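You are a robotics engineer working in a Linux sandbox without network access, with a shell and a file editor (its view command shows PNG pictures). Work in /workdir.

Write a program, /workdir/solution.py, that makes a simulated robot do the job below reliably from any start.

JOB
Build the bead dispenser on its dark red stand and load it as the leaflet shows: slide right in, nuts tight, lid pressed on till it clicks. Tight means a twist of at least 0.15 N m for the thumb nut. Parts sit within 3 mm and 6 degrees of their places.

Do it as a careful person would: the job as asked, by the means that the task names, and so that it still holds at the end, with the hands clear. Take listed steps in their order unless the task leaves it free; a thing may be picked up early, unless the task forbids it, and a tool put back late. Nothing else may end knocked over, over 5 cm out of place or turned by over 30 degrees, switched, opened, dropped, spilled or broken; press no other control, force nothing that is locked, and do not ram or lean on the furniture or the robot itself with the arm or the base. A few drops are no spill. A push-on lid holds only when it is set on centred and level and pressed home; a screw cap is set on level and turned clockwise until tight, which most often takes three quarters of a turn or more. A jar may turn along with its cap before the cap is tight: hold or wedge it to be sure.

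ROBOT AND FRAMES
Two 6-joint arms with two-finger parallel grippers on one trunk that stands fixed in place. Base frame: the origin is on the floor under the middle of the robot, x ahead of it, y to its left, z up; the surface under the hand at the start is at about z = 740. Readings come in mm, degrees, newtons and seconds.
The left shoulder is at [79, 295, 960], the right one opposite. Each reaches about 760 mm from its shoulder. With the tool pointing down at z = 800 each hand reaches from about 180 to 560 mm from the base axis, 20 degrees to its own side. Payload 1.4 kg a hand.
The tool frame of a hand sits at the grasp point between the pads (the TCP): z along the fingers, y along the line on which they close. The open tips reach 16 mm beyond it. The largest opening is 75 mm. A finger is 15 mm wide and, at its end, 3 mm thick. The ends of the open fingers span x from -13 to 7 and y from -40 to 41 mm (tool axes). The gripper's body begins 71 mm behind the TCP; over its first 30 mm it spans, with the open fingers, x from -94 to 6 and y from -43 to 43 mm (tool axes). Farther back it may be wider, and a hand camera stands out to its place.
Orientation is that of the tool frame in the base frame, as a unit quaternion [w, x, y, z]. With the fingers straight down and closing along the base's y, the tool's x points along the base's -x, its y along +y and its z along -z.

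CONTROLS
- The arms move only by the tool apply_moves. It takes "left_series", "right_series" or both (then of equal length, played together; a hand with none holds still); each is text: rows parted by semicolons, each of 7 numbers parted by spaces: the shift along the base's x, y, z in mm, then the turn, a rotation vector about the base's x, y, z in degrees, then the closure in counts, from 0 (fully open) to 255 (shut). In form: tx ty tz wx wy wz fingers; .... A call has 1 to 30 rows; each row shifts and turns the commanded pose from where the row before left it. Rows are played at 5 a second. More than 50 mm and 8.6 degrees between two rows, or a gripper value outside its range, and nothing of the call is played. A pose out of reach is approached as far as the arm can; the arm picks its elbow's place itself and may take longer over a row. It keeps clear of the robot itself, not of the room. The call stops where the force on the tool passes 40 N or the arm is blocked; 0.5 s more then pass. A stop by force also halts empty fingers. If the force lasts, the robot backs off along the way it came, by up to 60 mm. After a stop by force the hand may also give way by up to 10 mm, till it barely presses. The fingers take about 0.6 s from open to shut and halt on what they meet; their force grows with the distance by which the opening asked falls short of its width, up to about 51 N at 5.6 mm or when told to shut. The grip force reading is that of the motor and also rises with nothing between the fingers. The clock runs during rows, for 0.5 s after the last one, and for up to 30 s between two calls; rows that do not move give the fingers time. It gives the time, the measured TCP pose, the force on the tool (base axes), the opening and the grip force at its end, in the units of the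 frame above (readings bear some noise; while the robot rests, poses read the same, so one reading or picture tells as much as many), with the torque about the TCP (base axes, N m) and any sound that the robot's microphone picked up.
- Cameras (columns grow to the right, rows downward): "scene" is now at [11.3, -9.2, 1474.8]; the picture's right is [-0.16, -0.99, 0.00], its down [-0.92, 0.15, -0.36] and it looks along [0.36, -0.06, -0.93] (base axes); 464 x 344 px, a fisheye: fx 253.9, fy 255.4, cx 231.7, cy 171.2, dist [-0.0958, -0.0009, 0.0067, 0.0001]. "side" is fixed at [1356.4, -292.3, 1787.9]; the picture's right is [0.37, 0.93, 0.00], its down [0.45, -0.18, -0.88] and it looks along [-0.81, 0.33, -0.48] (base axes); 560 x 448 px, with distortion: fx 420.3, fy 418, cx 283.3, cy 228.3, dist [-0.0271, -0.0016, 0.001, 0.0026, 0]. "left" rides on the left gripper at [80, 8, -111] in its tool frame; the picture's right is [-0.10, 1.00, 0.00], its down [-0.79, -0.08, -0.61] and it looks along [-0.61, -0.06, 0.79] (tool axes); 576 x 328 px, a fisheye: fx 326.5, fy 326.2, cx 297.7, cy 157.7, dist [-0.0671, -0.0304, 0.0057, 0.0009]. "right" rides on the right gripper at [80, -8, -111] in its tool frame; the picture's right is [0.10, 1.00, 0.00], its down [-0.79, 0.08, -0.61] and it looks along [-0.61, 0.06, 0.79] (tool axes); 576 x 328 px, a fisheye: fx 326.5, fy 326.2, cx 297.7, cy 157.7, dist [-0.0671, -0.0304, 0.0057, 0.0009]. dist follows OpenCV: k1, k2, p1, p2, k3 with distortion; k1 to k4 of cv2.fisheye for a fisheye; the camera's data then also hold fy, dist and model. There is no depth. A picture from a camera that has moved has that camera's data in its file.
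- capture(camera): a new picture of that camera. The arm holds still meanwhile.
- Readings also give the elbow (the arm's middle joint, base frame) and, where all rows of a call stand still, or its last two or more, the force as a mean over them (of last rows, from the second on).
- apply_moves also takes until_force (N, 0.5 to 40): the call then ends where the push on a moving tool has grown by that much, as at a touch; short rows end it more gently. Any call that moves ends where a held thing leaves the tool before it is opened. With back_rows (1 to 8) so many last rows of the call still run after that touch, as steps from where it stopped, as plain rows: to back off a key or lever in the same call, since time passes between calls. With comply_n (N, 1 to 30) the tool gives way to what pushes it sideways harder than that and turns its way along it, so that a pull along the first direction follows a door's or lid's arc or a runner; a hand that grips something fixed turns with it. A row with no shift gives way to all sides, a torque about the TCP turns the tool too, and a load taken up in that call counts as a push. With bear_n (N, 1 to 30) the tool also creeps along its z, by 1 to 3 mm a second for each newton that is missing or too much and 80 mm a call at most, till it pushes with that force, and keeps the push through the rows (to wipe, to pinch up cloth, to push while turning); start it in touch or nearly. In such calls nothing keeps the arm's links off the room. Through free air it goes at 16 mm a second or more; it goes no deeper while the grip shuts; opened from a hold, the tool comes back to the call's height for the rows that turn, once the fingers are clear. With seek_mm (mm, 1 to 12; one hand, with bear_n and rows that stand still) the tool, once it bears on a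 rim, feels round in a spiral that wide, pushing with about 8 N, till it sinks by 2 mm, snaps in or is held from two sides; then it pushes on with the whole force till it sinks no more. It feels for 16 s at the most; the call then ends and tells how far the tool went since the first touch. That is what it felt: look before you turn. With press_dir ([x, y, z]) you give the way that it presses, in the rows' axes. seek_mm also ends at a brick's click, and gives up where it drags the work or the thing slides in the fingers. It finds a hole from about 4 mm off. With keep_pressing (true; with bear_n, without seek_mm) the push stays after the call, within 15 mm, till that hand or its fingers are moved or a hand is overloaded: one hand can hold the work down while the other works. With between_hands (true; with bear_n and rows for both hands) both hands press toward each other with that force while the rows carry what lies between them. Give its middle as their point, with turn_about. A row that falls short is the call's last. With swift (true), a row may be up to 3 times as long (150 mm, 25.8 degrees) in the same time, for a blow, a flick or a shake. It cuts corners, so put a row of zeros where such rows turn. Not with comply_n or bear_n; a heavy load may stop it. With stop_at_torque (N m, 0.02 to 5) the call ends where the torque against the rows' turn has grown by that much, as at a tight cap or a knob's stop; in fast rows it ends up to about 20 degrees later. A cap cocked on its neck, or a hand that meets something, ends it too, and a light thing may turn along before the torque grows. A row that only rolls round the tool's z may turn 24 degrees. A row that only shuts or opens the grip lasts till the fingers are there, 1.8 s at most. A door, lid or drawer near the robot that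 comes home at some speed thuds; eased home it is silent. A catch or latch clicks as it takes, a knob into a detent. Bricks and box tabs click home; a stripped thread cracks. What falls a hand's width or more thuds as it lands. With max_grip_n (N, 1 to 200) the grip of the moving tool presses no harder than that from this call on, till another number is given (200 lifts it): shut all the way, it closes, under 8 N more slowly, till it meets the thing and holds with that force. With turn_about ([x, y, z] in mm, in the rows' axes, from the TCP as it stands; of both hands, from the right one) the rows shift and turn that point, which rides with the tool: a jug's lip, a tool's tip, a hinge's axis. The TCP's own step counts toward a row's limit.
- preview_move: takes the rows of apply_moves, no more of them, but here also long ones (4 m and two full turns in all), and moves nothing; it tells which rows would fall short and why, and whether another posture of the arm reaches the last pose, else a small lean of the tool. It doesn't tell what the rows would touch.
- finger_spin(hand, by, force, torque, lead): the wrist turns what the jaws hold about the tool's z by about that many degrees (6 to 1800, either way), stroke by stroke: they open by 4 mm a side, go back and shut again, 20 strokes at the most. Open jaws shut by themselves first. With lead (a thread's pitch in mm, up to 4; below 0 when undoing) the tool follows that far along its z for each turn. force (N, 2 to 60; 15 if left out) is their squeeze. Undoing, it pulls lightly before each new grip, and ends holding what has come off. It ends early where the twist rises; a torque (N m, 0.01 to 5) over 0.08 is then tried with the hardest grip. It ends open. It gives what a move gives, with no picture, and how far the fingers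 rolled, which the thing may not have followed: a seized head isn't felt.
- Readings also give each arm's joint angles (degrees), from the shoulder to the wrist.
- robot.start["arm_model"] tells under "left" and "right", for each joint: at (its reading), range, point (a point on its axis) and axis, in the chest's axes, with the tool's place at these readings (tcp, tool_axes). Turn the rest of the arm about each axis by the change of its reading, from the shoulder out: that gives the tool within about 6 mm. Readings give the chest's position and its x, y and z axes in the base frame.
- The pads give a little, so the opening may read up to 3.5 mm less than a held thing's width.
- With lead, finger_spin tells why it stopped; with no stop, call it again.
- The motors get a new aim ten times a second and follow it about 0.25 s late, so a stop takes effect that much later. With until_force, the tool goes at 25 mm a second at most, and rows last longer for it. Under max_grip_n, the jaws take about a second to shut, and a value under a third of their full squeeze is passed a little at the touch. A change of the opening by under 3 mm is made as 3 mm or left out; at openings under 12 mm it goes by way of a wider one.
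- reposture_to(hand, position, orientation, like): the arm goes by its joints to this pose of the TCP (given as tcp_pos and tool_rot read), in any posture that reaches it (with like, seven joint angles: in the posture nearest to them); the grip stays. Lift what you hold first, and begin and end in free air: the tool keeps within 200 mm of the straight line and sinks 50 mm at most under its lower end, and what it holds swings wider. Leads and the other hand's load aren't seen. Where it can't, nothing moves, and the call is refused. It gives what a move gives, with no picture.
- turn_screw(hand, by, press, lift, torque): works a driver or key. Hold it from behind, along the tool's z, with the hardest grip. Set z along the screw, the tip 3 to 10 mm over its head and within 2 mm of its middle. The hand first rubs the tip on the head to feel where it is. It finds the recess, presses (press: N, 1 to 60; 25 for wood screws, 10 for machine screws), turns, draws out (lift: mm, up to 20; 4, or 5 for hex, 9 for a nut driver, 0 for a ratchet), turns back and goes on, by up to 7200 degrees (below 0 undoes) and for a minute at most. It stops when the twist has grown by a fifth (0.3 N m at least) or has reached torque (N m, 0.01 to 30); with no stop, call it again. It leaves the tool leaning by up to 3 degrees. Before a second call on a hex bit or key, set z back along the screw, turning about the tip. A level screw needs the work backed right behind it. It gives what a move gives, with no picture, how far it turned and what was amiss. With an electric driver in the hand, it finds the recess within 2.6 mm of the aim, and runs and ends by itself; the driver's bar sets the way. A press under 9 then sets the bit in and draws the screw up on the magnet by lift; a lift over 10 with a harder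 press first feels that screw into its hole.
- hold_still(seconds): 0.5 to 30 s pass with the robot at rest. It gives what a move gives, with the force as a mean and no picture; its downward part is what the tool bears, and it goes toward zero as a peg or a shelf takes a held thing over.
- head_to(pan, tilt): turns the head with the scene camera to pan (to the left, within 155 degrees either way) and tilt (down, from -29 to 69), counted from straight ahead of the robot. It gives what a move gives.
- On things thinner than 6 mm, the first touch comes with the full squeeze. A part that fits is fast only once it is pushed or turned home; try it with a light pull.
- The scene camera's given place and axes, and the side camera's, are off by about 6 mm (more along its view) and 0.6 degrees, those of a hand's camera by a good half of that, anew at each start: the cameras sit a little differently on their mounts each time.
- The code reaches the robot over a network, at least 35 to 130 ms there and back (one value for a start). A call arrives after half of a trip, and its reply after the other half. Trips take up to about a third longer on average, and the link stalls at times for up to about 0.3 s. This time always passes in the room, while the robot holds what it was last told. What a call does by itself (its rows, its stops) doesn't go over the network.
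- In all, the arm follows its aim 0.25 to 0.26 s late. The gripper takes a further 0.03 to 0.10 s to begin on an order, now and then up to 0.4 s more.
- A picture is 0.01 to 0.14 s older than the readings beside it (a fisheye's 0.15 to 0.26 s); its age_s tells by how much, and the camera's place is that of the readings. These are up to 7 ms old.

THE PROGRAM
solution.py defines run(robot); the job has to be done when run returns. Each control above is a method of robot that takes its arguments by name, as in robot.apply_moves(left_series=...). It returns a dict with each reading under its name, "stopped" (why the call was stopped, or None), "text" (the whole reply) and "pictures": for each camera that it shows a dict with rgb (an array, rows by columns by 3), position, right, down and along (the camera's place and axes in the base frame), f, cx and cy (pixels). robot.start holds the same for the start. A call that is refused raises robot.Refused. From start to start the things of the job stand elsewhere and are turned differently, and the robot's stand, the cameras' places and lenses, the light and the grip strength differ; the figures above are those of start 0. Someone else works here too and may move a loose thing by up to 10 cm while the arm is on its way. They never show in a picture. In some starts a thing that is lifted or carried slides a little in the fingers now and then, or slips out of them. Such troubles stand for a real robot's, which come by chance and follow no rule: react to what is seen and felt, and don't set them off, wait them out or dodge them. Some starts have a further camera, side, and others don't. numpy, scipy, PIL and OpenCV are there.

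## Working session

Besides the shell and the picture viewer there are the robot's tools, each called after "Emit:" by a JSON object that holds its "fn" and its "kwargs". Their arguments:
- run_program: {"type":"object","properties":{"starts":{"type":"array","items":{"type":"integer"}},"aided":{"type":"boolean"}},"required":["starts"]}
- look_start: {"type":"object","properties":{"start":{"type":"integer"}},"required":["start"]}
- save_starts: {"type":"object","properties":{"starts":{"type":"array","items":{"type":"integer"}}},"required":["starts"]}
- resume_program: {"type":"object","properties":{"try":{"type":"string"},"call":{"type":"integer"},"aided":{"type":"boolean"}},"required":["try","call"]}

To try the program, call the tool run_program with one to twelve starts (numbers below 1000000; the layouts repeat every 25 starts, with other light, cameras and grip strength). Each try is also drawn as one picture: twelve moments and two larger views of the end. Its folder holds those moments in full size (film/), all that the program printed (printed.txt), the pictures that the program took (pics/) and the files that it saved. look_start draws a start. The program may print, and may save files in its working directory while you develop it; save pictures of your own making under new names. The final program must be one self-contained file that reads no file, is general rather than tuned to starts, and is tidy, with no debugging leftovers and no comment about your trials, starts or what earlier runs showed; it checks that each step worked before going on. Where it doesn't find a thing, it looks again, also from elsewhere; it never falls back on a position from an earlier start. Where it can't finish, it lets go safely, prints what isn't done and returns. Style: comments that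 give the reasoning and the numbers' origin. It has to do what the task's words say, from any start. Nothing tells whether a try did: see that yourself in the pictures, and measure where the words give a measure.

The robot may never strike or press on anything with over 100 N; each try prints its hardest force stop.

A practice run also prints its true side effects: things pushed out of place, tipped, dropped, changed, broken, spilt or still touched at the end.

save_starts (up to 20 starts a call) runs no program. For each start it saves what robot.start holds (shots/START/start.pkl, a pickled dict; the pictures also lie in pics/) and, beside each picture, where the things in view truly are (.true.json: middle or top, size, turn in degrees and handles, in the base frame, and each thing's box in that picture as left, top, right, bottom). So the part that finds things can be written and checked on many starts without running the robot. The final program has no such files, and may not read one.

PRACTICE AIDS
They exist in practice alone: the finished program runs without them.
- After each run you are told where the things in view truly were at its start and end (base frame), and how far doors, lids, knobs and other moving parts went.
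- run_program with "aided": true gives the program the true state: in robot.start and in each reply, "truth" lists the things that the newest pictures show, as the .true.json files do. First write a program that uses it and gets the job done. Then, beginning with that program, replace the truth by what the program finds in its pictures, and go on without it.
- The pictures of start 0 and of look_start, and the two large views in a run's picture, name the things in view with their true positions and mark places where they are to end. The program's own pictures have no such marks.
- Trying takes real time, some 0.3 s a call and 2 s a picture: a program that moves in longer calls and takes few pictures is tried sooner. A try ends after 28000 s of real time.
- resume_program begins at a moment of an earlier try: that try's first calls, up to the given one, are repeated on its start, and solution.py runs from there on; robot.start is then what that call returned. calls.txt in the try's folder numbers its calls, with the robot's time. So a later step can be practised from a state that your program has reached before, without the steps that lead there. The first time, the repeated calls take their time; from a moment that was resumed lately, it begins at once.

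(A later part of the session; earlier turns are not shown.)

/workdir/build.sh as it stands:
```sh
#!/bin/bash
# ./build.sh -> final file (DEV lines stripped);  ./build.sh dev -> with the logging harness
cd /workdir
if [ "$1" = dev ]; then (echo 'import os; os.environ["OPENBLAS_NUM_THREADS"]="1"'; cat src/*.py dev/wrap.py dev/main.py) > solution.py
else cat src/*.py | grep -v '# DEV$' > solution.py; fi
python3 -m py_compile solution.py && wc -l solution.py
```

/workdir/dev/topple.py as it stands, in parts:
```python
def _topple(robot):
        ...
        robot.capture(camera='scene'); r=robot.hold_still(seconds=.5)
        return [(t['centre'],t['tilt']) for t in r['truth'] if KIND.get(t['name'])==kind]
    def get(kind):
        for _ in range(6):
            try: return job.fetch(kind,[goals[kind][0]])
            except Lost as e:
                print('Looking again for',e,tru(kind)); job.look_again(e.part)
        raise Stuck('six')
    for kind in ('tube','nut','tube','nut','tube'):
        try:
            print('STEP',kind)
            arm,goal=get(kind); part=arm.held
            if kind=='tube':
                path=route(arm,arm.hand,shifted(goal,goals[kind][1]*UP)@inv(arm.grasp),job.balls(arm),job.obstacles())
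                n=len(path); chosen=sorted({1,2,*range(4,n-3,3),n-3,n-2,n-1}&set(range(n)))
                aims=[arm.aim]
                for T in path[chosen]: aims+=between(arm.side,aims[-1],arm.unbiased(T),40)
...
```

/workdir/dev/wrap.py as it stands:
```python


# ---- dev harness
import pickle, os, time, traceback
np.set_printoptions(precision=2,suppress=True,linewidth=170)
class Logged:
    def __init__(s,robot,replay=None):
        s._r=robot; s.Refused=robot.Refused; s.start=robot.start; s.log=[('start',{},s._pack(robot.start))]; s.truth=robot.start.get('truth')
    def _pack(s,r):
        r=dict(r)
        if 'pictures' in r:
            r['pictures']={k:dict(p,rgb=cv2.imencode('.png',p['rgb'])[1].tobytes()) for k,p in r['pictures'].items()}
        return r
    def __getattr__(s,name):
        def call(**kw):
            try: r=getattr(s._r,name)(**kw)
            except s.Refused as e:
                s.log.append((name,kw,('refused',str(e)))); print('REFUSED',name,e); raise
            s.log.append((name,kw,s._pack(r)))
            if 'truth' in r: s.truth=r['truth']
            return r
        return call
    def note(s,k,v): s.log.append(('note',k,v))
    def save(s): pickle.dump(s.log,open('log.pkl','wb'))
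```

```bash
cd /workdir; cat src/g_find.py
```

```text
# ------------------------------------------------------------------ searching

# What each kind shows from above, in the order of search, large before small:
# how many there are, the height of the top, its half length, half width and
# corner radius, and its colour. The wooden rest matters as the beads' support.
TOPS = {"cover": (1, 6, 54, 36, 4, PURPLE), "slide": (1, 19, 67, 17, 0, WOOD),
        "rest": (1, 11, 75, 25, 0, WOOD), "lid": (1, 10, 0, 0, 21, PURPLE),
        "cup": (1, 16, 0, 0, 22, GREEN), "bead": (3, 12, 0, 0, 10.5, PURPLE),
        "nut": (2, 12, 0, 0, 11, BRASS), "tube": (1, 78, 0, 0, 19, WHITE)}
# Only the tube and the nuts topple when they fall. Per kind: what it then shows from above,
# how far from its foot its middle is, and the turns and tilts (from its radii) to be tried.
TOPPLED = {"tube": ((1, 20, 38, 12, 3, WHITE), 41, [(0, 85), (180, 85)]),
           "nut": (TOPS["nut"], 7, [(0, 180), *itertools.product(range(0, 360, 30), (52, 90))])}


def toppled(kind, middle, turn, tilt):
    return upright(middle, turn) @ pose(R=rot([0, tilt, 0])) @ pose(-TOPPLED[kind][1] * UP)


def correlate(image, kernel):
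    return cv2.filter2D(np.float32(image), -1, np.float32(kernel), borderType=cv2.BORDER_CONSTANT)


def hints(view, stand, top, others, within=999):
    """The places and yaws, `within` mm of the stand, at which a view looks most like `top`.

    The picture is mapped onto the level of that top, where it has its true
    outline, and is matched by the direction of its edges and by colour.
    """
    _, level, a, b, corner, colour = top
    pitch = 4 if a else 2
    grid = apply(stand, area_grid(pitch) + level * UP)
    local = apply(inv(view.T), grid)
    uv = view.lens.project(local)
    free = ~np.isin(view.expected(others), (HAND, RED, colour))
    free = sample(cv2.erode(np.float32(free), np.ones((2, 2))), uv / 4)
    free *= view.lens.shows(local) & (norm(local) < 600)

    def mapped(image):
        return sample(cv2.GaussianBlur(image, (0, 0), 0.3 * pitch), uv)

    # Squaring the gradient as a complex number drops its sign and keeps its direction.
    image = mapped(view.mixed)
    slope = (cv2.Sobel(image, -1, 1, 0) + 1j * cv2.Sobel(image, -1, 0, 1)) / 8
    slope = (slope * slope).sum(-1) / (0.7 * image[..., 0] + 0.15) ** 2
    slope *= ramp(np.abs(slope) ** 0.5, 0.01, 0.06) * free / (np.abs(slope) + 1e-9)
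    # Brass and clear plastic mirror anything, but aren't purple, green or red.
    plain = colour in (BRASS, WHITE)
    look = -mapped(view.looks[[PURPLE, GREEN, RED]].sum(0)) if plain else mapped(view.looks[colour]) * free
    steps = pitch * np.arange(-int((a + corner + 14) / pitch), int((a + corner + 14) / pitch) + 1)
    patch = np.stack([*np.meshgrid(steps, steps), 0 * np.outer(steps, steps)], -1)
    yaws, merits = np.arange(0, 180 if a else 1, 10), []
    for yaw in yaws:
        out = gaps(patch, [(0, 0, yaw, a, b, corner, 999)], table=False)
        rim, inside, band = np.exp(-0.5 * (out / pitch) ** 2), out < 0, (out > 2) & (out < 10)
        rim = rim / rim.sum() * np.exp(2j * np.arctan2(*np.gradient(out)))
        merits.append(correlate(slope.real, rim.real) + correlate(slope.imag, rim.imag)
                      + correlate(look, inside / inside.sum() - (0 if plain else 0.7) * band / band.sum()))
    best, found = np.max(merits, 0) * (norm(grid - stand[:3, 3]) < within), []
    while len(found) < 5 and best.max() > (0.4 if plain else 0.65):
        i, j = np.unravel_index(best.argmax(), best.shape)
        found.append((grid[i, j], yaw_of(stand) + yaws[np.argmax([m[i, j] for m in merits])]))
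        best[norm(grid - grid[i, j]) < b + corner + 4] = 0
    return found


def likeness(view, kind, fit, others):
    """How like the part a fitted outline is, from 0 to 1, and the share of it in sight."""
    inside, outside, share = view.colour_match(SHAPES[kind], fit.T, TOPS[kind][5], others)
    if kind == "nut" and tilt_of(fit.T) < 30:
        # Brass shows anything from black to white, but the bore is darker than the face.
        bore_and_face = np.vstack([NUT_TOP * UP, circle(7, NUT_TOP, n=12)[:, :3]])
        dark = view.at(view.looks[DARK], apply(fit.T, bore_and_face))
        return fit.score * ramp(dark[0] - np.median(dark[1:]), 0, 0.4), share
    if kind == "tube":
        # The clear body leaves only faint edges; the collar has next to no colour.
        vivid = view.at(view.vivid, apply(fit.T, circle(17, 80)[:, :3])).mean()
        return min(1.0, 1.25 * fit.score) * ramp(vivid, 0.4, 0.2), share
    # Glare pales the large flat tops of the cover and the wooden parts.
    full = 0.8 if kind == "cup" else 0.5 if kind in ROUND else 0.3
    return fit.score * ramp(inside - 0.5 * outside, 0, full), share


class Finder(Cell):

    def lookouts(self, arm, cells):
        """Hand poses to search from, and how well each shows each cell, from 0 to 1."""
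        out, swing, height, turn, lean = np.array(list(itertools.product(
            (220, 300, 380, 460), range(-75, 61, 15), (150, 210), (-70, -35, 0, 35, 70), (-20, 0))), float).T
        swing *= SIDE[arm.side]
        points = shoulder(arm.side) * [1, 1, 0] + np.c_[
            out * np.cos(np.radians(swing)), out * np.sin(np.radians(swing)), TABLE + height]
        hands = hand_at(points, swing + turn, lean)
        hands = hands[(arm.slack(hands) > 6) & (points[:, 0] > 230)
                      & (clearance(hands, hand_balls(arm.side, 0), self.obstacles()) > 45)]
        cameras, lens = hands @ arm.mount, arm.lens
        # The shut fingers, widened by half a small part, hide the same pixels from everywhere.
        rays = lens.coarse_rays()
        free = first_hits(rays.reshape(-1, 3), hand_solids(0) @ arm.mount)[0] < 0
        free = cv2.erode(np.float32(free.reshape(rays.shape[:2]) & lens.shows(rays)), np.ones((9, 9)))
        local, back = apply(inv(cameras), cells), cameras[:, None, :3, 3] - cells
        worth = sample(free, lens.project(local) / 4)
        worth *= ramp(norm(back), 540, 330) * ramp(back[..., 2] / norm(back), 0.45, 0.75)
        for z in (25, 50, 75):
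            worth *= gaps(cells + back * z / back[..., 2:], [self.block()]) > 5
        return hands, worth

    def resting(self, view, point, yaw):
        """The pose of a part whose top shows at `point`: on the rest, the board or the table."""
        ray = (point - view.T[:3, 3]) / (point[2] - view.T[2, 3])
        for support in [p.prisms()[0] for p in self.parts if p.kind == "rest"] + [self.board()]:
            p = point + ray * (support[6] - TABLE)
            if gaps(p * [1, 1, 0], [support], table=False) < 0:
                return upright([p[0], p[1], support[6]], yaw)
        return upright([point[0], point[1], TABLE], yaw)

    def upright_poses(self, view, kind):
        """The poses that a view hints at for a part that stands on the table."""
        return [self.resting(view, point, yaw + turn)
                for point, yaw in hints(view, self.stand, TOPS[kind], self.others())
                for turn in ((0, 180) if kind == "slide" else (0,))]

    def fallen_poses(self, view, kind):
        """The poses that a view hints at for a part that has fallen on the stand, or on its side."""
        deck = shifted(self.stand, (BLOCK_TOP if kind in ("slide", "cover") else COVER_TOP) * UP)
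        poses = [upright([*point[:2], deck[2, 3]], yaw + turn)
                 for point, yaw in hints(view, deck, TOPS[kind], [], 90)
                 for turn in ((0, 180) if kind == "slide" else (0,))]
        if kind in TOPPLED:
            top, _, ways = TOPPLED[kind]
            poses += [toppled(kind, point - 2 * UP, yaw + turn, tilt)
                      for point, yaw in hints(view, self.stand, top, self.others()) for turn, tilt in ways]
        return poses

    def rate(self, views, kind, T, fallen):
        """How like a part at T the views look, from 0 to 1, and its pose in the best of them."""
        others, total, weights, best = self.others(), 0.0, 0.3, (0.0, T)
        doubt = [5, 5, 4, 6, 6, 8] if fallen else [4, 4, 1, 0.2, 0.2, 0.01 if kind in ROUND else 5]
        for view in views:
            top = apply(inv(view.T) @ T, TOPS[kind][1] * UP)
            if norm(top) < 600 and view.lens.shows(top, -20):
                shifts = (-4, 0, 4) if kind == "nut" and not fallen else (0,)
                fit = view.fit_around(SHAPES[kind], T, doubt, shifts, others, 5.5)
                like, share = likeness(view, kind, fit, others)
                weight = ramp(share, 0.3, 0.9) * ramp(norm(top), 620, 350) * (fit.count >= 15)
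                total, weights = total + like * weight, weights + weight
                best = max(best, (like * weight, fit.T), key=lambda b: b[0])
        return total / weights, best[1]

    def candidates(self, views, kind, memory, fallen):
        """Rated poses of a kind; `memory` keeps what each view alone makes of its hints."""
        for view in views:
            if (view, kind, fallen) not in memory:
                poses = self.fallen_poses(view, kind) if fallen else self.upright_poses(view, kind)
                memory[view, kind, fallen] = [self.rate([view], kind, T, fallen) for T in poses]
        found, rated = [], [p for view in views for p in memory[view, kind, fallen]]
        for rating, T in sorted(rated, key=lambda p: -p[0]):
            if rating > 0.12 and len(found) < 6 and self.is_new(kind, T, [other for _, other in found]):
                found.append(self.rate(views, kind, T, fallen))
        return found

    def is_new(self, kind, T, poses=()):
        """Whether T is apart from `poses` and from the known parts; no two fit within 14 mm."""
        taken = [*poses, *(p.T for p in self.parts if p.kind == kind)]
        return all(norm(T[:3, 3] - other[:3, 3]) > 14 for other in taken)

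    def missing(self, kind):
        return TOPS[kind][0] - sum(p.kind == kind for p in self.parts)

    def identify(self, views, least, memory, lost):
        """Adds the missing parts that are rated over `least`; gives the places of likely others."""
        unsure = []
        for kind in filter(self.missing, TOPS):
            found = self.candidates(views, kind, memory, False)
            if lost and kind != "rest":
                # A toppled nut or tube rolls in circles, so it stays near where it fell.
                found += [(rating * ramp(norm(T[:2, 3] - lost[0][:2]), 400, 200), T)
                          for rating, T in self.candidates(views, kind, memory, True)]
            print("  cand", kind, [(round(r, 2), T[:3, 3].round(), round(tilt_of(T))) for r, T in sorted(found, key=lambda p: -p[0])[:3]])  # DEV
            # A nut that stands also rates up to 0.55 as one that lies, but not the other way round.
            found.sort(key=lambda p: 0.2 * (tilt_of(p[1]) > 30) - p[0])
            for rating, T in found[:self.missing(kind)]:
                if rating > least and self.is_new(kind, T):
                    self.parts.append(Part(kind, levelled(kind, T)))
                else:
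                    unsure.append(T[:3, 3])
        return unsure

    def map_clutter(self, views):
        """Marks where the table is bare, and where only strong colour has shown 14 mm above it."""
        points = apply(self.stand, area_grid(8).reshape(-1, 3) + 14 * UP)
        for view in views:
            free = cv2.erode(np.float32(view.expected(self.others()) == NOTHING), np.ones((4, 4)))
            local = apply(inv(view.T), points)
            seen = (view.at(free, points, 4) > 0.5) & view.lens.shows(local) & (norm(local) < 500)
            seen &= self.bare <= 0
            self.bare[seen] = np.where(view.at(view.vivid, points)[seen] > 0.42, -1, 1)

    def search(self, lost=(), strict=False):
        """Looks until all missing parts are found; first around the places of those `lost`.

        Each view is taken from where most of what is still unseen shows, so
        that a part hidden by the stand or by glare is seen from another side.
        """
        cells = apply(self.stand, area_grid(20).reshape(-1, 3))
        cells = cells[np.minimum(radius("left", cells), radius("right", cells)) < 720]

        def around(places, width):
            return sum(np.exp(-(norm(cells[:, :2] - p[:2]) / width) ** 2) for p in places)

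        weights = ramp(norm(cells - self.stand[:3, 3]), 800, 300) * (0.03 if lost else 1) + around(lost, 110)
        spots = [(arm, *self.lookouts(arm, cells)) for arm in self.arms.values()]
        views, memory = [], {}
        for count in range(1, 25):
            arm, hands, worth = max(spots, key=lambda s: (s[2] @ weights).max())
            k = (worth @ weights).argmax()
            weights *= 1 - 0.8 * worth[k]
            worth[k] = 0
            arm.closure = 255
            self.travel(arm, hands[k])
            views.append(self.look(arm, learn=True))
            if count >= (2 if lost else 8) and count % 2 == 0:
                # Parts rate 0.5 to 0.9 and look-alikes under 0.35. With many views less
                # has to do, unless it is in doubt whether a part is missing at all.
                least = 0.45 if strict or count < 14 else 0.33 if count < 20 else 0.25
                unsure = self.identify(views, least, memory, lost)
                weights += 10 * weights.mean() * around(unsure, 30)
                if not any(map(self.missing, TOPS)):
                    break
        self.map_clutter(views)
        absent = [kind for kind in TOPS if kind != "rest" and self.missing(kind)]
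        if absent:
            raise Stuck("can't find: " + ", ".join(absent))

    def look_again(self, part):
        """Searches for a part, starting from where it was last."""
        self.parts.remove(part)
        self.search([part.T[:3, 3]])
        self.inspect([p for p in self.parts if p.kind == part.kind][-1])

    def inspect(self, part):
        """Finds out which way up a nut is that may have fallen.

        From afar or from one side it looks much the same in all of them, so every
        way is fitted in three close views, at first widely and then narrowly.
        """
        if part.kind != "nut":
            return
        _, half, ways = TOPPLED["nut"]
        middle, views, others = apply(part.T, half * UP), [], self.others(part)
        close = (200, 40), (200, 60), (240, 70), (320, 45), (400, 35)
        for arm, turn in itertools.product(self.nearest_first(middle), (0, 45, -45)):
            arm.closure = 0
            if len(views) < 3 and self.look_at(arm, middle, turn, close):
                views.append(self.look(arm))
        for shifts in ((-7, 0, 7), (-2, 2)) if views else ():
            guesses = [toppled("nut", middle, turn, tilt) for turn, tilt in [(0, 0)] + ways]
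            options = [[view.fit_around(part.shape, T, [3, 3, 2, 1, 1, 8], shifts, others) for view in views]
                       for T in guesses]
            fits = max(options, key=lambda option: sum(fit.score for fit in option))
            weights = [fit.score ** 2 + 1e-6 for fit in fits]
            middle = np.average([apply(fit.T, half * UP) for fit in fits], 0, weights)
            part.T = levelled("nut", pose(middle, fits[np.argmax(weights)].T[:3, :3]) @ pose(-half * UP))
            print("  INSPECT", middle, round(tilt_of(part.T)), [round(fit.score, 2) for fit in fits])  # DEV
```

```bash
cd /workdir; ./build.sh dev; sed "s/for kind in ('tube','nut','tube','nut','tube'):/for kind in ('tube','tube','tube'):/" dev/topple.py >> solution.py; python3 -m py_compile solution.py; tail -3 solution.py
```

```text
2341 solution.py
            if isinstance(e,Lost): job.look_again(e.part)
            elif job.missing(kind): TOPS[kind]=(0,)+TOPS[kind][1:]
_run=_topple
```

Emit:
{"fn": "run_program", "kwargs": {"starts": [3,7,11,14], "aided": true}}

```text
start 3: the program ran to its end; ended at 386 s after 199 calls; force stops 0; side effects: none; picture: runs/037_start3/film.png
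truly, at the start (base frame, mm): dispenser slide middle [402.0, 277.0, 759.0], turned 88.0 degrees; dispenser cover middle [628.0, 183.0, 750.0], turned 76.0 degrees; dispenser tube middle [552.0, -107.0, 781.0], turned 164.0 degrees; catch cup middle [306.0, -82.0, 749.0], turned -45.0 degrees; gumball bead middle [492.0, -2.0, 754.0], turned -109.0 degrees; gumball bead middle [452.0, -139.0, 762.0], turned -141.0 degrees; gumball bead middle [405.0, -196.0, 750.0], turned 139.0 degrees; thumb nut middle [413.0, 54.0, 747.0], turned -170.0 degrees; thumb nut middle [518.0, 218.0, 747.0], turned -85.0 degrees; dispenser lid middle [491.0, -271.0, 746.0], turned 12.0 degrees; capsule cup middle [535.0, -448.0, 754.0], turned -90.0 degrees; capsule cup middle [580.0, -375.0, 754.0], turned -90.0 degrees; puffy flower charm middle [594.0, -535.0, 746.0], turned -60.0 degrees; capsule cup middle [615.0, -450.0, 754.0], turned -90.0 degrees; bead rest middle [470.0, -152.0, 747.0], turned -92.0 degrees; puffy heart charm middle [605.0, -600.0, 746.0], turned -85.0 degrees
truly, at the end (base frame, mm): dispenser slide middle [402.0, 278.0, 759.0], turned 88.0 degrees; dispenser cover middle [628.0, 183.0, 750.0], turned 76.0 degrees; dispenser tube middle [341.0, 122.0, 781.0], turned 103.0 degrees; catch cup middle [306.0, -82.0, 749.0], turned -45.0 degrees; gumball bead middle [492.0, -2.0, 754.0], turned -109.0 degrees; gumball bead middle [452.0, -139.0, 762.0], turned -141.0 degrees; gumball bead middle [405.0, -196.0, 750.0], turned 139.0 degrees; thumb nut middle [413.0, 52.0, 747.0], turned -173.0 degrees; dispenser lid middle [491.0, -271.0, 746.0], turned 12.0 degrees; capsule cup middle [535.0, -448.0, 754.0], turned -90.0 degrees

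start 7: the program ran to its end; ended at 558 s after 263 calls; force stops 0; side effects: none; picture: runs/037_start7/film.png
truly, at the start (base frame, mm): dispenser slide middle [521.0, 411.0, 759.0], turned 100.0 degrees; dispenser cover middle [659.0, 350.0, 750.0], turned 105.0 degrees; dispenser tube middle [561.0, -235.0, 781.0], turned 10.0 degrees; catch cup middle [632.0, 2.0, 749.0], turned -97.0 degrees; gumball bead middle [487.0, 57.0, 750.0], turned 97.0 degrees; gumball bead middle [450.0, -8.0, 750.0], turned 1.0 degrees; gumball bead middle [451.0, -76.0, 750.0], turned -139.0 degrees; thumb nut middle [397.0, 242.0, 747.0], turned 141.0 degrees; thumb nut middle [479.0, 241.0, 747.0], turned -159.0 degrees; dispenser lid middle [591.0, -140.0, 746.0], turned 2.0 degrees; capsule cup middle [585.0, -348.0, 754.0], turned -90.0 degrees; bead rest middle [525.0, -55.0, 747.0], turned -90.0 degrees; puffy flower charm middle [644.0, -435.0, 746.0], turned -60.0 degrees; capsule cup middle [630.0, -275.0, 754.0], turned -90.0 degrees
truly, at the end (base frame, mm): dispenser slide middle [521.0, 411.0, 759.0], turned 100.0 degrees; dispenser cover middle [659.0, 350.0, 750.0], turned 105.0 degrees; dispenser tube middle [367.0, 70.0, 781.0], turned -31.0 degrees; catch cup middle [632.0, 2.0, 749.0], turned -97.0 degrees; gumball bead middle [487.0, 57.0, 750.0], turned 97.0 degrees; gumball bead middle [450.0, -8.0, 750.0], turned 1.0 degrees; gumball bead middle [451.0, -76.0, 750.0], turned -139.0 degrees; thumb nut middle [397.0, 242.0, 747.0], turned 141.0 degrees; thumb nut middle [479.0, 241.0, 747.0], turned -159.0 degrees; dispenser lid middle [591.0, -140.0, 746.0], turned 2.0 degrees; bead rest middle [525.0, -55.0, 747.0],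 turned -90.0 degrees

start 11: the program ran to its end; ended at 477 s after 273 calls; force stops 0; side effects: none; picture: runs/037_start11/film.png
truly, at the start (base frame, mm): dispenser slide middle [246.0, 282.0, 759.0], turned 113.0 degrees; dispenser cover middle [540.0, 387.0, 750.0], turned 144.0 degrees; dispenser tube middle [519.0, -116.0, 781.0], turned 117.0 degrees; catch cup middle [601.0, 206.0, 749.0], turned -123.0 degrees; gumball bead middle [527.0, 26.0, 750.0], turned -160.0 degrees; gumball bead middle [374.0, -7.0, 750.0], turned -124.0 degrees; gumball bead middle [489.0, -58.0, 750.0], turned 174.0 degrees; thumb nut middle [340.0, 160.0, 747.0], turned -156.0 degrees; thumb nut middle [398.0, 269.0, 747.0], turned 140.0 degrees; dispenser lid middle [548.0, 1.0, 746.0], turned -143.0 degrees; capsule cup middle [485.0, -298.0, 754.0], turned -90.0 degrees; bead rest middle [433.0, -7.0, 747.0], turned -90.0 degrees; puffy flower charm middle [544.0, -385.0, 746.0], turned -60.0 degrees; puffy heart charm middle [555.0, -450.0, 746.0], turned -85.0 degrees; puffy butterfly charm middle [551.0, -510.0, 746.0], turned -78.0 degrees; capsule cup middle [565.0, -300.0, 754.0], turned -90.0 degrees
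truly, at the end (base frame, mm): dispenser slide middle [246.0, 282.0, 759.0], turned 113.0 degrees; dispenser cover middle [540.0, 387.0, 750.0], turned 144.0 degrees; dispenser tube middle [282.0, 32.0, 781.0], turned 115.0 degrees; catch cup middle [601.0, 206.0, 749.0], turned -123.0 degrees; gumball bead middle [374.0, -7.0, 750.0], turned -124.0 degrees; gumball bead middle [489.0, -58.0, 750.0], turned 174.0 degrees; thumb nut middle [340.0, 160.0, 747.0], turned -156.0 degrees; thumb nut middle [398.0, 269.0, 747.0], turned 140.0 degrees; dispenser lid middle [548.0, 1.0, 746.0], turned -143.0 degrees; bead rest middle [433.0, -7.0, 747.0], turned -90.0 degrees; capsule cup middle [530.0, -225.0, 754.0], turned -90.0 degrees

start 14: the program ran to its end; ended at 400 s after 150 calls; force stops 0; side effects: dispenser tube on the floor; picture: runs/037_start14/film.png
truly, at the start (base frame, mm): dispenser slide middle [291.0, 345.0, 759.0], turned 80.0 degrees; dispenser cover middle [556.0, 239.0, 750.0], turned -178.0 degrees; dispenser tube middle [327.0, -252.0, 781.0], turned -106.0 degrees; catch cup middle [606.0, 29.0, 749.0], turned -134.0 degrees; gumball bead middle [517.0, -105.0, 764.0], turned -85.0 degrees; gumball bead middle [522.0, -155.0, 764.0], turned -85.0 degrees; gumball bead middle [547.0, -298.0, 750.0], turned 108.0 degrees; thumb nut middle [332.0, 221.0, 747.0], turned -155.0 degrees; thumb nut middle [329.0, 133.0, 747.0], turned -176.0 degrees; dispenser lid middle [602.0, -109.0, 746.0], turned 93.0 degrees; capsule cup middle [485.0, -398.0, 754.0], turned -90.0 degrees; puffy flower charm middle [544.0, -485.0, 746.0], turned -60.0 degrees; capsule cup middle [530.0, -326.0, 754.0], turned -90.0 degrees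; puffy heart charm middle [555.0, -550.0, 746.0], turned -85.0 degrees; capsule cup middle [565.0, -400.0, 754.0], turned -90.0 degrees; puffy butterfly charm middle [551.0, -610.0, 746.0], turned -78.0 degrees
truly, at the end (base frame, mm): dispenser slide middle [291.0, 345.0, 759.0], turned 80.0 degrees; dispenser cover middle [556.0, 239.0, 750.0], turned -178.0 degrees; dispenser tube middle [259.0, 318.0, 23.0], turned 28.0 degrees; catch cup middle [606.0, 29.0, 749.0], turned -134.0 degrees; gumball bead middle [517.0, -105.0, 764.0], turned -85.0 degrees; gumball bead middle [522.0, -155.0, 764.0], turned -85.0 degrees; gumball bead middle [547.0, -298.0, 750.0], turned 108.0 degrees; thumb nut middle [332.0, 221.0, 747.0], turned -155.0 degrees; thumb nut middle [329.0, 133.0, 747.0], turned -176.0 degrees; dispenser lid middle [602.0, -109.0, 746.0], turned 93.0 degrees; bead rest middle [522.0, -155.0, 747.0], turned -85.0 degrees; capsule cup middle [530.0, -326.0, 754.0], turned -90.0 degrees; capsule cup middle [485.0, -398.0, 754.0], turned -90.0 degrees; dispenser leaflet middle [751.0, -60.0, 873.0], turned -90.0 degrees; capsule cup middle [565.0, -400.0, 754.0], turned -90.0 degrees; puffy flower charm middle [544.0, -485.0, 746.0], turned -60.0 degrees
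```

```bash
cd /workdir; for r in runs/037_*; do echo == $r; grep -E "STEP|DROP|RECOVERED|skip|Looking|TAKE|Trace|Error|LAG" $r/out.txt | cut -c1-170; done
```

```text
== runs/037_start11
STEP tube #39
TAKE tube right 1.2 0 220 [ 526.67 -106.65  740.29] #39
TAKE tube left 1.1 0 315 [292.74 -33.05 740.  ] #58
DROP tube [428.  85. 859.] [([334.0, 80.0, 757.0], 85)] #74
TAKE tube left 10.3 -45 180 [352.45  51.52 750.43] #78
TAKE tube left 3.8 0 140 [ 297.24 -163.57  740.06] #103
RECOVERED [([289.0, -177.0, 824.0], 0)] #121
STEP tube #132
TAKE tube left 1.1 0 150 [288.54  46.68 741.04] #132
DROP tube [397. 142. 846.] [([313.0, 143.0, 757.0], 85)] #148
TAKE tube left 12.7 -70 190 [348.37 127.94 751.37] #152
TAKE tube left 3.6 0 140 [ 297.6  -160.72  740.55] #176
RECOVERED [([290.0, -173.0, 822.0], 0)] #196
STEP tube #207
TAKE tube left 1.1 0 150 [288.41  44.32 740.98] #207
DROP tube [344. 101. 840.] [([325.0, 124.0, 765.0], 74)] #223
TAKE tube left 8.2 -20 180 [322.2   98.35 750.82] #227
TAKE tube left 1.1 0 150 [284.88  44.31 740.93] #250
RECOVERED [([277.0, 32.0, 819.0], 1)] #262
== runs/037_start14
STEP tube #51
TAKE tube right 4.8 0 0 [ 326.61 -256.01  740.4 ] #51
TAKE tube left 4.8 20 285 [305.46  -0.38 740.  ] #68
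DROP tube [365.   0. 838.] [([259.0, 318.0, 23.0], 85)] #85
skip tube can't find: tube [([259.0, 318.0, 23.0], 85)] #150
STEP tube #150
Traceback (most recent call last):
IndexError: list index out of range
== runs/037_start3
STEP tube #40
TAKE tube left 12.7 40 50 [ 548.68 -103.56  740.45] #40
DROP tube [ 550. -104.  819.] [([555.0, -107.0, 781.0], 0)] #59
TAKE tube left 12.9 40 50 [ 551.46 -103.56  740.65] #63
RECOVERED [([556.0, -106.0, 820.0], 2)] #79
STEP tube #90
TAKE tube left 7.8 30 5 [342.87 125.12 739.65] #90
DROP tube [346. 126. 846.] [([402.0, 193.0, 757.0], 85)] #107
TAKE tube left 13.1 70 355 [365.15 192.49 758.61] #111
TAKE tube left 7.9 30 5 [367.34  -5.56 740.34] #132
RECOVERED [([369.0, -14.0, 816.0], 0)] #146
STEP tube #157
TAKE tube left 7.9 30 5 [338.36 126.08 738.97] #157
DROP tube [341. 126. 818.] [([339.0, 120.0, 781.0], 0)] #172
TAKE tube left 7.9 30 5 [340.93 122.6  740.79] #176
RECOVERED [([340.0, 119.0, 819.0], 0)] #188
== runs/037_start7
STEP tube #47
TAKE tube right 9.5 0 210 [ 576.04 -233.58  737.81] #47
TAKE tube left 9.4 35 285 [361.17   2.55 740.  ] #66
DROP tube [460.  19. 838.] [([354.0, -3.0, 781.0], 0)] #82
TAKE tube left 9.4 35 5 [366.82   2.2  739.35] #91
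RECOVERED [([353.0, -2.0, 819.0], 0)] #104
STEP tube #115
TAKE tube left 9.4 35 5 [381.18  73.46 740.52] #115
DROP tube [581. 112. 855.] [([270.0, 67.0, 757.0], 85)] #132
TAKE tube left 12.0 -70 195 [300.52  37.34 755.56] #168
TAKE tube left 9.4 35 5 [442.38 114.53 740.43] #191
RECOVERED [([428.0, 111.0, 820.0], 0)] #207
STEP tube #219
TAKE tube left 9.4 35 5 [378.24  71.28 740.9 ] #219
DROP tube [412.  66. 825.] [([367.0, 67.0, 781.0], 0)] #235
TAKE tube left 9.4 35 5 [377.74  70.45 740.71] #239
RECOVERED [([366.0, 66.0, 818.0], 0)] #252
```

```bash
cd /workdir; cat src/d_arm.py src/e_plan.py
```

```text
# ---------------------------------------------------------------------- arms

class Stuck(Exception):
    """A step can't be finished."""


class Lost(Exception):
    """A part isn't where it was thought to be: moved, missed or dropped."""

    def __init__(self, part, why):
        super().__init__(f"{part.kind}: {why}")
        self.part = part


def between(side, A, B, step, straight=True):
    """Hand poses from A (left out) to B, on a straight line or by the joints.

    They lie at most `step` mm apart, and turn by a degree per 4.5 mm of that.
    """
    d, qa, qb = difference(B, A), joints(side, A), joints(side, B)
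    n = 1
    for _ in range(6):
        poses = [nudged(A, d * t) if straight else forward(side, qa + (qb - qa) * t)
                 for t in np.linspace(0, 1, n + 1)]
        steps = np.array([difference(b, a) for a, b in zip(poses, poses[1:])])
        excess = max(norm(steps[:, :3]).max() / step, norm(steps[:, 3:]).max() / min(8, step / 4.5))
        if excess <= 1:
            break
        n = int(np.ceil(n * excess))
    return poses[1:]


def closure_for(opening):
    return int(round(np.clip(255 * (1 - opening / 75), 0, 255)))


class Arm:
    """One arm: what it was told, what it reads and where the hand truly is.

    The true hand follows from the readings by six joint offsets and a shift of
    the arm's base, which are fitted to sightings of the stand, and by the play
    in the first joint. That leaves about 1 mm; the last picture corrects it.
    """

    # Spread of the offsets (degrees) and of the shift (mm), and the play to either side.
    SPREAD, PLAY = np.array([1.2, 0.6, 0.6, 2, 2, 3, 16, 14, 4]), 0.12
    # The controller keeps these balls around the hand off these prisms, the core of the
    # robot's beam and the feet of its arms; fitted to the answers of preview_move.
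    BODY = [(5, 0, 0, 125, 425, 0, 840), (60, 300, 0, 0, 0, 45, 960), (60, -300, 0, 0, 0, 45, 960)]
    GUARD = np.array([(-8, 0, -10, 50), (-55, 0, -45, 92), (-44, 0, -143, 128)])

    def __init__(self, robot, side):
        self.robot, self.side = robot, side
        self.errors, self.sightings = np.zeros(9), []
        self.slop, self.swing = 0.0, None   # the first joint's place in its play, and its reading
        self.take(robot.start)
        self.aim, self.closure = self.read, 0
        self.bias = np.zeros(6)             # added to commands, against friction and sag
        self.local = np.eye(4)              # the last picture's correction
        self.anchored = False               # whether that comes from the stand
        self.lens = Lens(robot.start["pictures"][side])
        self.nominal = inv(self.read) @ camera_pose(robot.start["pictures"][side])
        self.mount = self.nominal           # the camera's true pose in the hand frame
        self.held = None                    # the part in hand
        self.grasp = np.eye(4)              # its pose there
        self.view = None                    # the last view from this hand

    def take(self, reply, passed=()):
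        """Notes a reply's readings; the hand got there through the poses `passed`."""
        w, x, y, z = reply[self.side + "_tool_rot"]
        R = Rotation.from_quat([x, y, z, w]).as_matrix()
        self.read = pose(reply[self.side + "_tcp_pos"], R) @ PINCH
        self.opening = reply[self.side + "_opening"]
        self.reply = reply
        for swing in joints(self.side, np.array([*passed, self.read]))[:, 0]:
            if self.swing is not None:
                self.slop = np.clip(self.slop - 0.5 * (swing - self.swing), -self.PLAY, self.PLAY)
            self.swing = swing

    def angles(self):
        return joints(self.side, self.read) + [self.slop, 0, 0, 0, 0, 0]

    def model(self, q, errors=None):
        errors = self.errors if errors is None else errors
        return shifted(forward(self.side, q + errors[:6]), errors[6:])

    @property
    def hand(self):
        return self.local @ self.model(self.angles())

    def learn(self, q, hand, fit):
        """Adds a sighting: at the joint angles q, `fit` to the stand put the hand here."""
        # Each counts as good to 1 mm and 0.25 degrees at best, taken at the stand.
        weight = np.linalg.cholesky(np.linalg.inv(fit.cov + np.diag([1, 1, 1, 0.06, 0.06, 0.06]))).T
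        self.sightings.append((q, inv(hand) @ fit.T, fit.T, weight))

        def misfits(errors):
            found = [w @ difference(self.model(angles, errors) @ seen, stand)
                     for angles, seen, stand, w in self.sightings]
            return np.concatenate([errors / self.SPREAD] + [e / (1 + e @ e / 16) ** 0.25 for e in found])

        self.errors = least_squares(misfits, self.errors, max_nfev=4).x

    def seen_at(self, hand):
        """Takes the hand's true pose from a picture; a held part goes along."""
        self.local = hand @ inv(self.model(self.angles()))
        if self.held:
            self.held.T = hand @ self.grasp

    def unbiased(self, T):
        """The reading at which the true hand is at T."""
        T = shifted(inv(self.local) @ T, -self.errors[6:])
        return forward(self.side, joints(self.side, T) - self.errors[:6])

    def slack(self, T):
        """Degrees left to the nearest joint limit at the true hand poses T.

        The elbow is straight at 14 degrees. Within 10 degrees of that, friction
        reads as tens of newtons, so this counts as the limit; and the bend
        counts by a third, as the last degrees add next to no reach. The robot's
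        own body is a limit too, with 3 mm of room for a degree.
        """
        T = shifted(T, -self.errors[6:])
        q, room = joints(self.side, T) - self.errors[:6], clearance(T, self.GUARD, self.BODY, table=False)
        to_limits = np.minimum(q - JOINT_LOW, JOINT_HIGH - q).min(-1)
        return np.minimum(to_limits, np.minimum(q[..., 2] - 24, room) / 3)

    def play(self, aims, **options):
        """Plays one row per commanded pose. Returns why it was stopped, or None."""
        for first in range(0, len(aims), 30):
            rows, part = [], aims[first:first + 30]
            for aim in part:
                step = difference(aim @ inv(PINCH), self.aim @ inv(PINCH))
                rows.append(" ".join(f"{v:.3f}" for v in step) + f" {self.closure}")
                self.aim = aim
            reply = self.robot.apply_moves(**{self.side + "_series": "; ".join(rows)}, **options)
            # A row that falls short is the call's last, too.
            stopped = reply["stopped"] or ("out of reach" if "out of reach" in reply["text"] else "")
            self.take(reply, [T for T in part if not stopped and norm(T[:3, 3] - self.aim[:3, 3]) > 8])
            if stopped:
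                # After a stop the command is where the hand has got to.
                self.aim = self.read
            if self.held and ("left the tool" in stopped or self.opening < GRIPS[self.held.kind][1] - 7):
                raise Lost(self.unhand(), "it slipped out of the fingers")
            if stopped:
                return stopped
        return None

    def resync(self, share):
        """Moves the command, as it is remembered, toward the readings.

        The robot's own command shifts where a row falls short, and creeps by
        tenths of a millimetre a call. In free air the hand rests near it.
        """
        self.aim = nudged(self.aim, share * difference(self.read, self.aim))

    def unhand(self):
        """Notes that the hand is empty, and gives the part that it held."""
        part, part.T = self.held, self.hand @ self.grasp
        self.held, self.grasp, self.bias = None, np.eye(4), np.zeros(6)
        return part

    def go(self, *poses, step=12.0, **options):
        """Moves the true hand through poses on straight lines."""
        aims = [self.aim]
        for T in poses:
            aim = nudged(self.unbiased(T) @ self.grasp, self.bias) @ inv(self.grasp)
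            aims += between(self.side, aims[-1], aim, step)
        return self.play(aims[1:], **options)

    def settle(self, T, within=0.6, lever=0.0, tries=6):
        """Corrects until the readings put the hand at T, or gives up. Errors are
        taken at the held part, if any; `lever` is how far from there, in mm, a
        turn about the vertical still matters.

        Friction scatters each stop by about 0.5 mm (1 mm in height), so only a
        part of each error is fed back.
        """
        for _ in range(tries):
            error = difference(T @ self.grasp, self.hand @ self.grasp)
            across = np.hypot(norm(error[:2]), lever * np.radians(error[5]))
            if across < within and abs(error[2]) < 2 * within:
                return True
            self.bias = np.clip(self.bias + 0.6 * error, -6, 6)
            self.go(T)
        return False

    def jaws(self, opening, **options):
        """Sets the opening and waits for the fingers."""
        self.closure = closure_for(opening)
        return self.play([self.aim] * 2, **options)

    def picture(self):
        """A view from the hand, placed where the hand is thought to be."""
        # A picture is up to 0.26 s old, so the hand rests a little longer first.
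        time.sleep(0.25)
        picture = self.robot.capture(camera=self.side)["pictures"][self.side]
        self.read = camera_pose(picture) @ inv(self.nominal)
        self.view = View(picture, self.hand @ self.mount, self.hand, self.opening)
        self.seen_at(self.hand)
        return self.view


# ------------------------------------------------------------------ planning
# Obstacles are upright prisms with rounded corners that stand on the table:
# rows of x, y, yaw, half length, half width, corner radius and top. The hand
# is a set of balls: rows of x, y, z and radius in the hand frame.

def prism(T, x=0.0, y=0.0, half=(0.0, 0.0), corner=0.0, top=0.0):
    p = apply(T, [x, y, top])
    return [p[0], p[1], yaw_of(T), *half, corner, p[2]]


def hand_balls(side, opening):
    # Fingers: x and z from the TCP, and half the thickness there.
    finger = np.array([(5, 12.5, 2), (0, 14, 2), (4, 0, 3), (-10, 0, 3), (3, -11, 4), (-19, -11, 4),
                       (1, -22, 6), (-14, -22, 6), (-28, -22, 6), (-3, -42, 10), (-26, -42, 10),
                       (-50, -44, 10), (-3, -62, 10), (-68, -54, 10), (-85, -60, 10)], float)
    balls = [(x, s * (opening / 2 + r), z, r) for x, z, r in finger for s in (1, -1)]
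    balls += [(x, y, z, 10) for x in (-84, -57, -30, -4) for y in (-36, 0, 36) for z in (-80, -115)]
    # The camera, its stalk and the wrist get a few mm more than their size.
    balls += [(83, 8 * SIDE[side], -115, 22), (55, 0, -125, 18), (25, 0, -130, 18), (-44, 0, -166, 55)]
    return np.array(balls) - [0, 0, PINCH[2, 3], 0]


def gaps(points, prisms, table=True):
    """Distance of each point to the nearest prism or the table."""
    nearest = points[..., 2] - TABLE if table else np.full(points.shape[:-1], 999.0)
    for x, y, yaw, a, b, corner, top in prisms:
        c, s = np.cos(np.radians(yaw)), np.sin(np.radians(yaw))
        dx, dy = points[..., 0] - x, points[..., 1] - y
        u, v = np.abs(c * dx + s * dy) - a, np.abs(c * dy - s * dx) - b
        beside = np.hypot(np.maximum(u, 0), np.maximum(v, 0)) + np.minimum(np.maximum(u, v), 0) - corner
        above = points[..., 2] - top
        nearest = np.minimum(nearest, np.where((beside > 0) & (above > 0), np.hypot(beside, above),
                                               np.maximum(beside, above)))
    return nearest


def clearance(poses, balls, prisms, table=True):
    """The least gap between the obstacles and a set of balls, for each of its poses."""
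    return (gaps(apply(poses, balls[:, :3]), prisms, table) - balls[:, 3]).min(-1)


def tip_depth(lean):
    """How far the fingertips reach below the pinch point."""
    c, s = np.cos(np.radians(lean)), np.sin(np.radians(lean))
    return np.maximum(8 * c - 5 * np.minimum(s, 0), 6 * c + 7 * s)


def way_up(arm, T, z):
    """Poses from T up to the height z, drawn in only as far as the reach demands."""
    inward = -upright([0, 0, 0], bearing(arm.side, T[:3, 3]))[:3, 0]
    poses, pull = [T], 0.0
    for rise in np.arange(10, z - T[2, 3] + 10, 10):
        pulls = pull + np.arange(0, 12, 2)
        options = pose(T[:3, 3] + rise * UP + np.outer(pulls, inward), T[:3, :3])
        k = np.argmax(np.minimum(arm.slack(options), 3))
        poses.append(options[k])
        pull = pulls[k]
    return poses


def route(arm, start, goal, balls, prisms, lowest=0):
    """The lowest way that keeps clear, as closely spaced poses; else the clearest."""
    best, ends = None, np.array([start, goal])
    at_ends = np.minimum(clearance(ends, balls, prisms), 25) - 3
    for z in [TABLE + height for height in (0, 70, 110, 150, 190, 230, 280) if height >= lowest]:
        up, down = way_up(arm, start, z), way_up(arm, goal, z)
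        path = np.array(up + between(arm.side, up[-1], down[-1], 12, straight=False) + down[-2::-1])
        # 25 mm allow for lag and cut corners; near the ends less has to do.
        away = norm(path[:, None, :3, 3] - ends[:, :3, 3])
        need = np.minimum((at_ends + 0.25 * away).min(1), 25)
        spare = np.minimum(clearance(path, balls, prisms) - need, 10 * arm.slack(path)).min()
        if spare >= 0:
            return path
        if best is None or spare > best[0]:
            best = spare, path
    return best[1]


# Every part is gripped on something round, so the hand may come from any side.
# Per kind: where that lies along the part's x, its width, and the height on the
# part that the fingertips have to stay above.
GRIPS = {"slide": (56.5, 15.8, 21.4), "cover": (0, 35.6, 6.0), "nut": (0, 21.7, 1.0),
         "cup": (0, 44.0, 7.5), "tube": (0, 40.0, 63.5), "bead": (0, 20.0, 2.5), "lid": (0, 41.5, 0.5)}
# Leaning outward reaches farther; leaning back keeps the camera off the robot's beam.
YAWS, LEANS = np.arange(0, 360, 5), np.arange(-35, 51, 5)
HOVER = 40.0


def levelled(kind, T):
    """A part's pose without its tilt, unless that is more than a fit's error of 4 degrees."""
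    return T if tilt_of(T) > 4 and kind != "bead" else upright(T[:3, 3], yaw_of(T))


def grip_pose(kind, T, yaw, lean):
    """The hand that grips a part at T; `yaw` and `lean` count in the part's frame."""
    x, _, floor = GRIPS[kind]
    height = floor + 1.5 + tip_depth(np.clip(lean, -50, 50))
    if kind == "nut" and tilt_of(T) > 150:
        height = NUT_TOP - floor - 1.5 - tip_depth(wrap(lean - 180))
    return T @ hand_at([x, 0, 0] + np.multiply.outer(height, UP), yaw, lean)


def grip_costs(arm, kind, T, prisms, clutter=(), spare=7.0, leans=LEANS):
    """A cost for each of YAWS by `leans`; infinite where the hand can't get there.

    The jaws are open by `spare` mm a side. Little lean, room at the joints and
    room around the hand all count in a grip's favour.
    """
    hands = grip_pose(kind, T, YAWS[:, None], leans)
    room = np.minimum(arm.slack(hands), arm.slack(shifted(hands, HOVER * UP)))
    ok = room > 1
    # The stand's thin board is no obstacle: on it the fingertips just stop 2 mm early.
    near = [p for p in prisms if p[6] > TABLE + BOARD_TOP + 1 and gaps(T[:3, 3], [p], table=False) < 240]
    balls = hand_balls(arm.side, GRIPS[kind][1] + 2 * spare)
    hands, room, tips = hands[ok], room[ok], balls[:, 2] > -35
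    points = apply(hands, balls[:, :3])
    # On an upright part the grip's height already keeps the fingertips off the table.
    height = points[..., 2] - TABLE + tips * (9 if tilt_of(T) < 4 else 1)
    gap = (np.minimum(gaps(points, near, table=False), height) - balls[:, 3]).min(-1)
    loose = (gaps(points[:, tips], clutter, table=False) - balls[tips, 3]).min(-1)
    cost = np.full(ok.shape, np.inf)
    cost[ok] = (np.where(gap > 0.5, 4 * ramp(gap, 8, 0), np.inf) + 4 * ramp(loose, 5, -3)
                + (180 - tilt_of(hands)) / 10 + (hands[:, 2, 0] > 0.04)
                + 3 * ramp(room, 12, 3.5) + 30 * ramp(room, 3.5, 1))
    return cost
```

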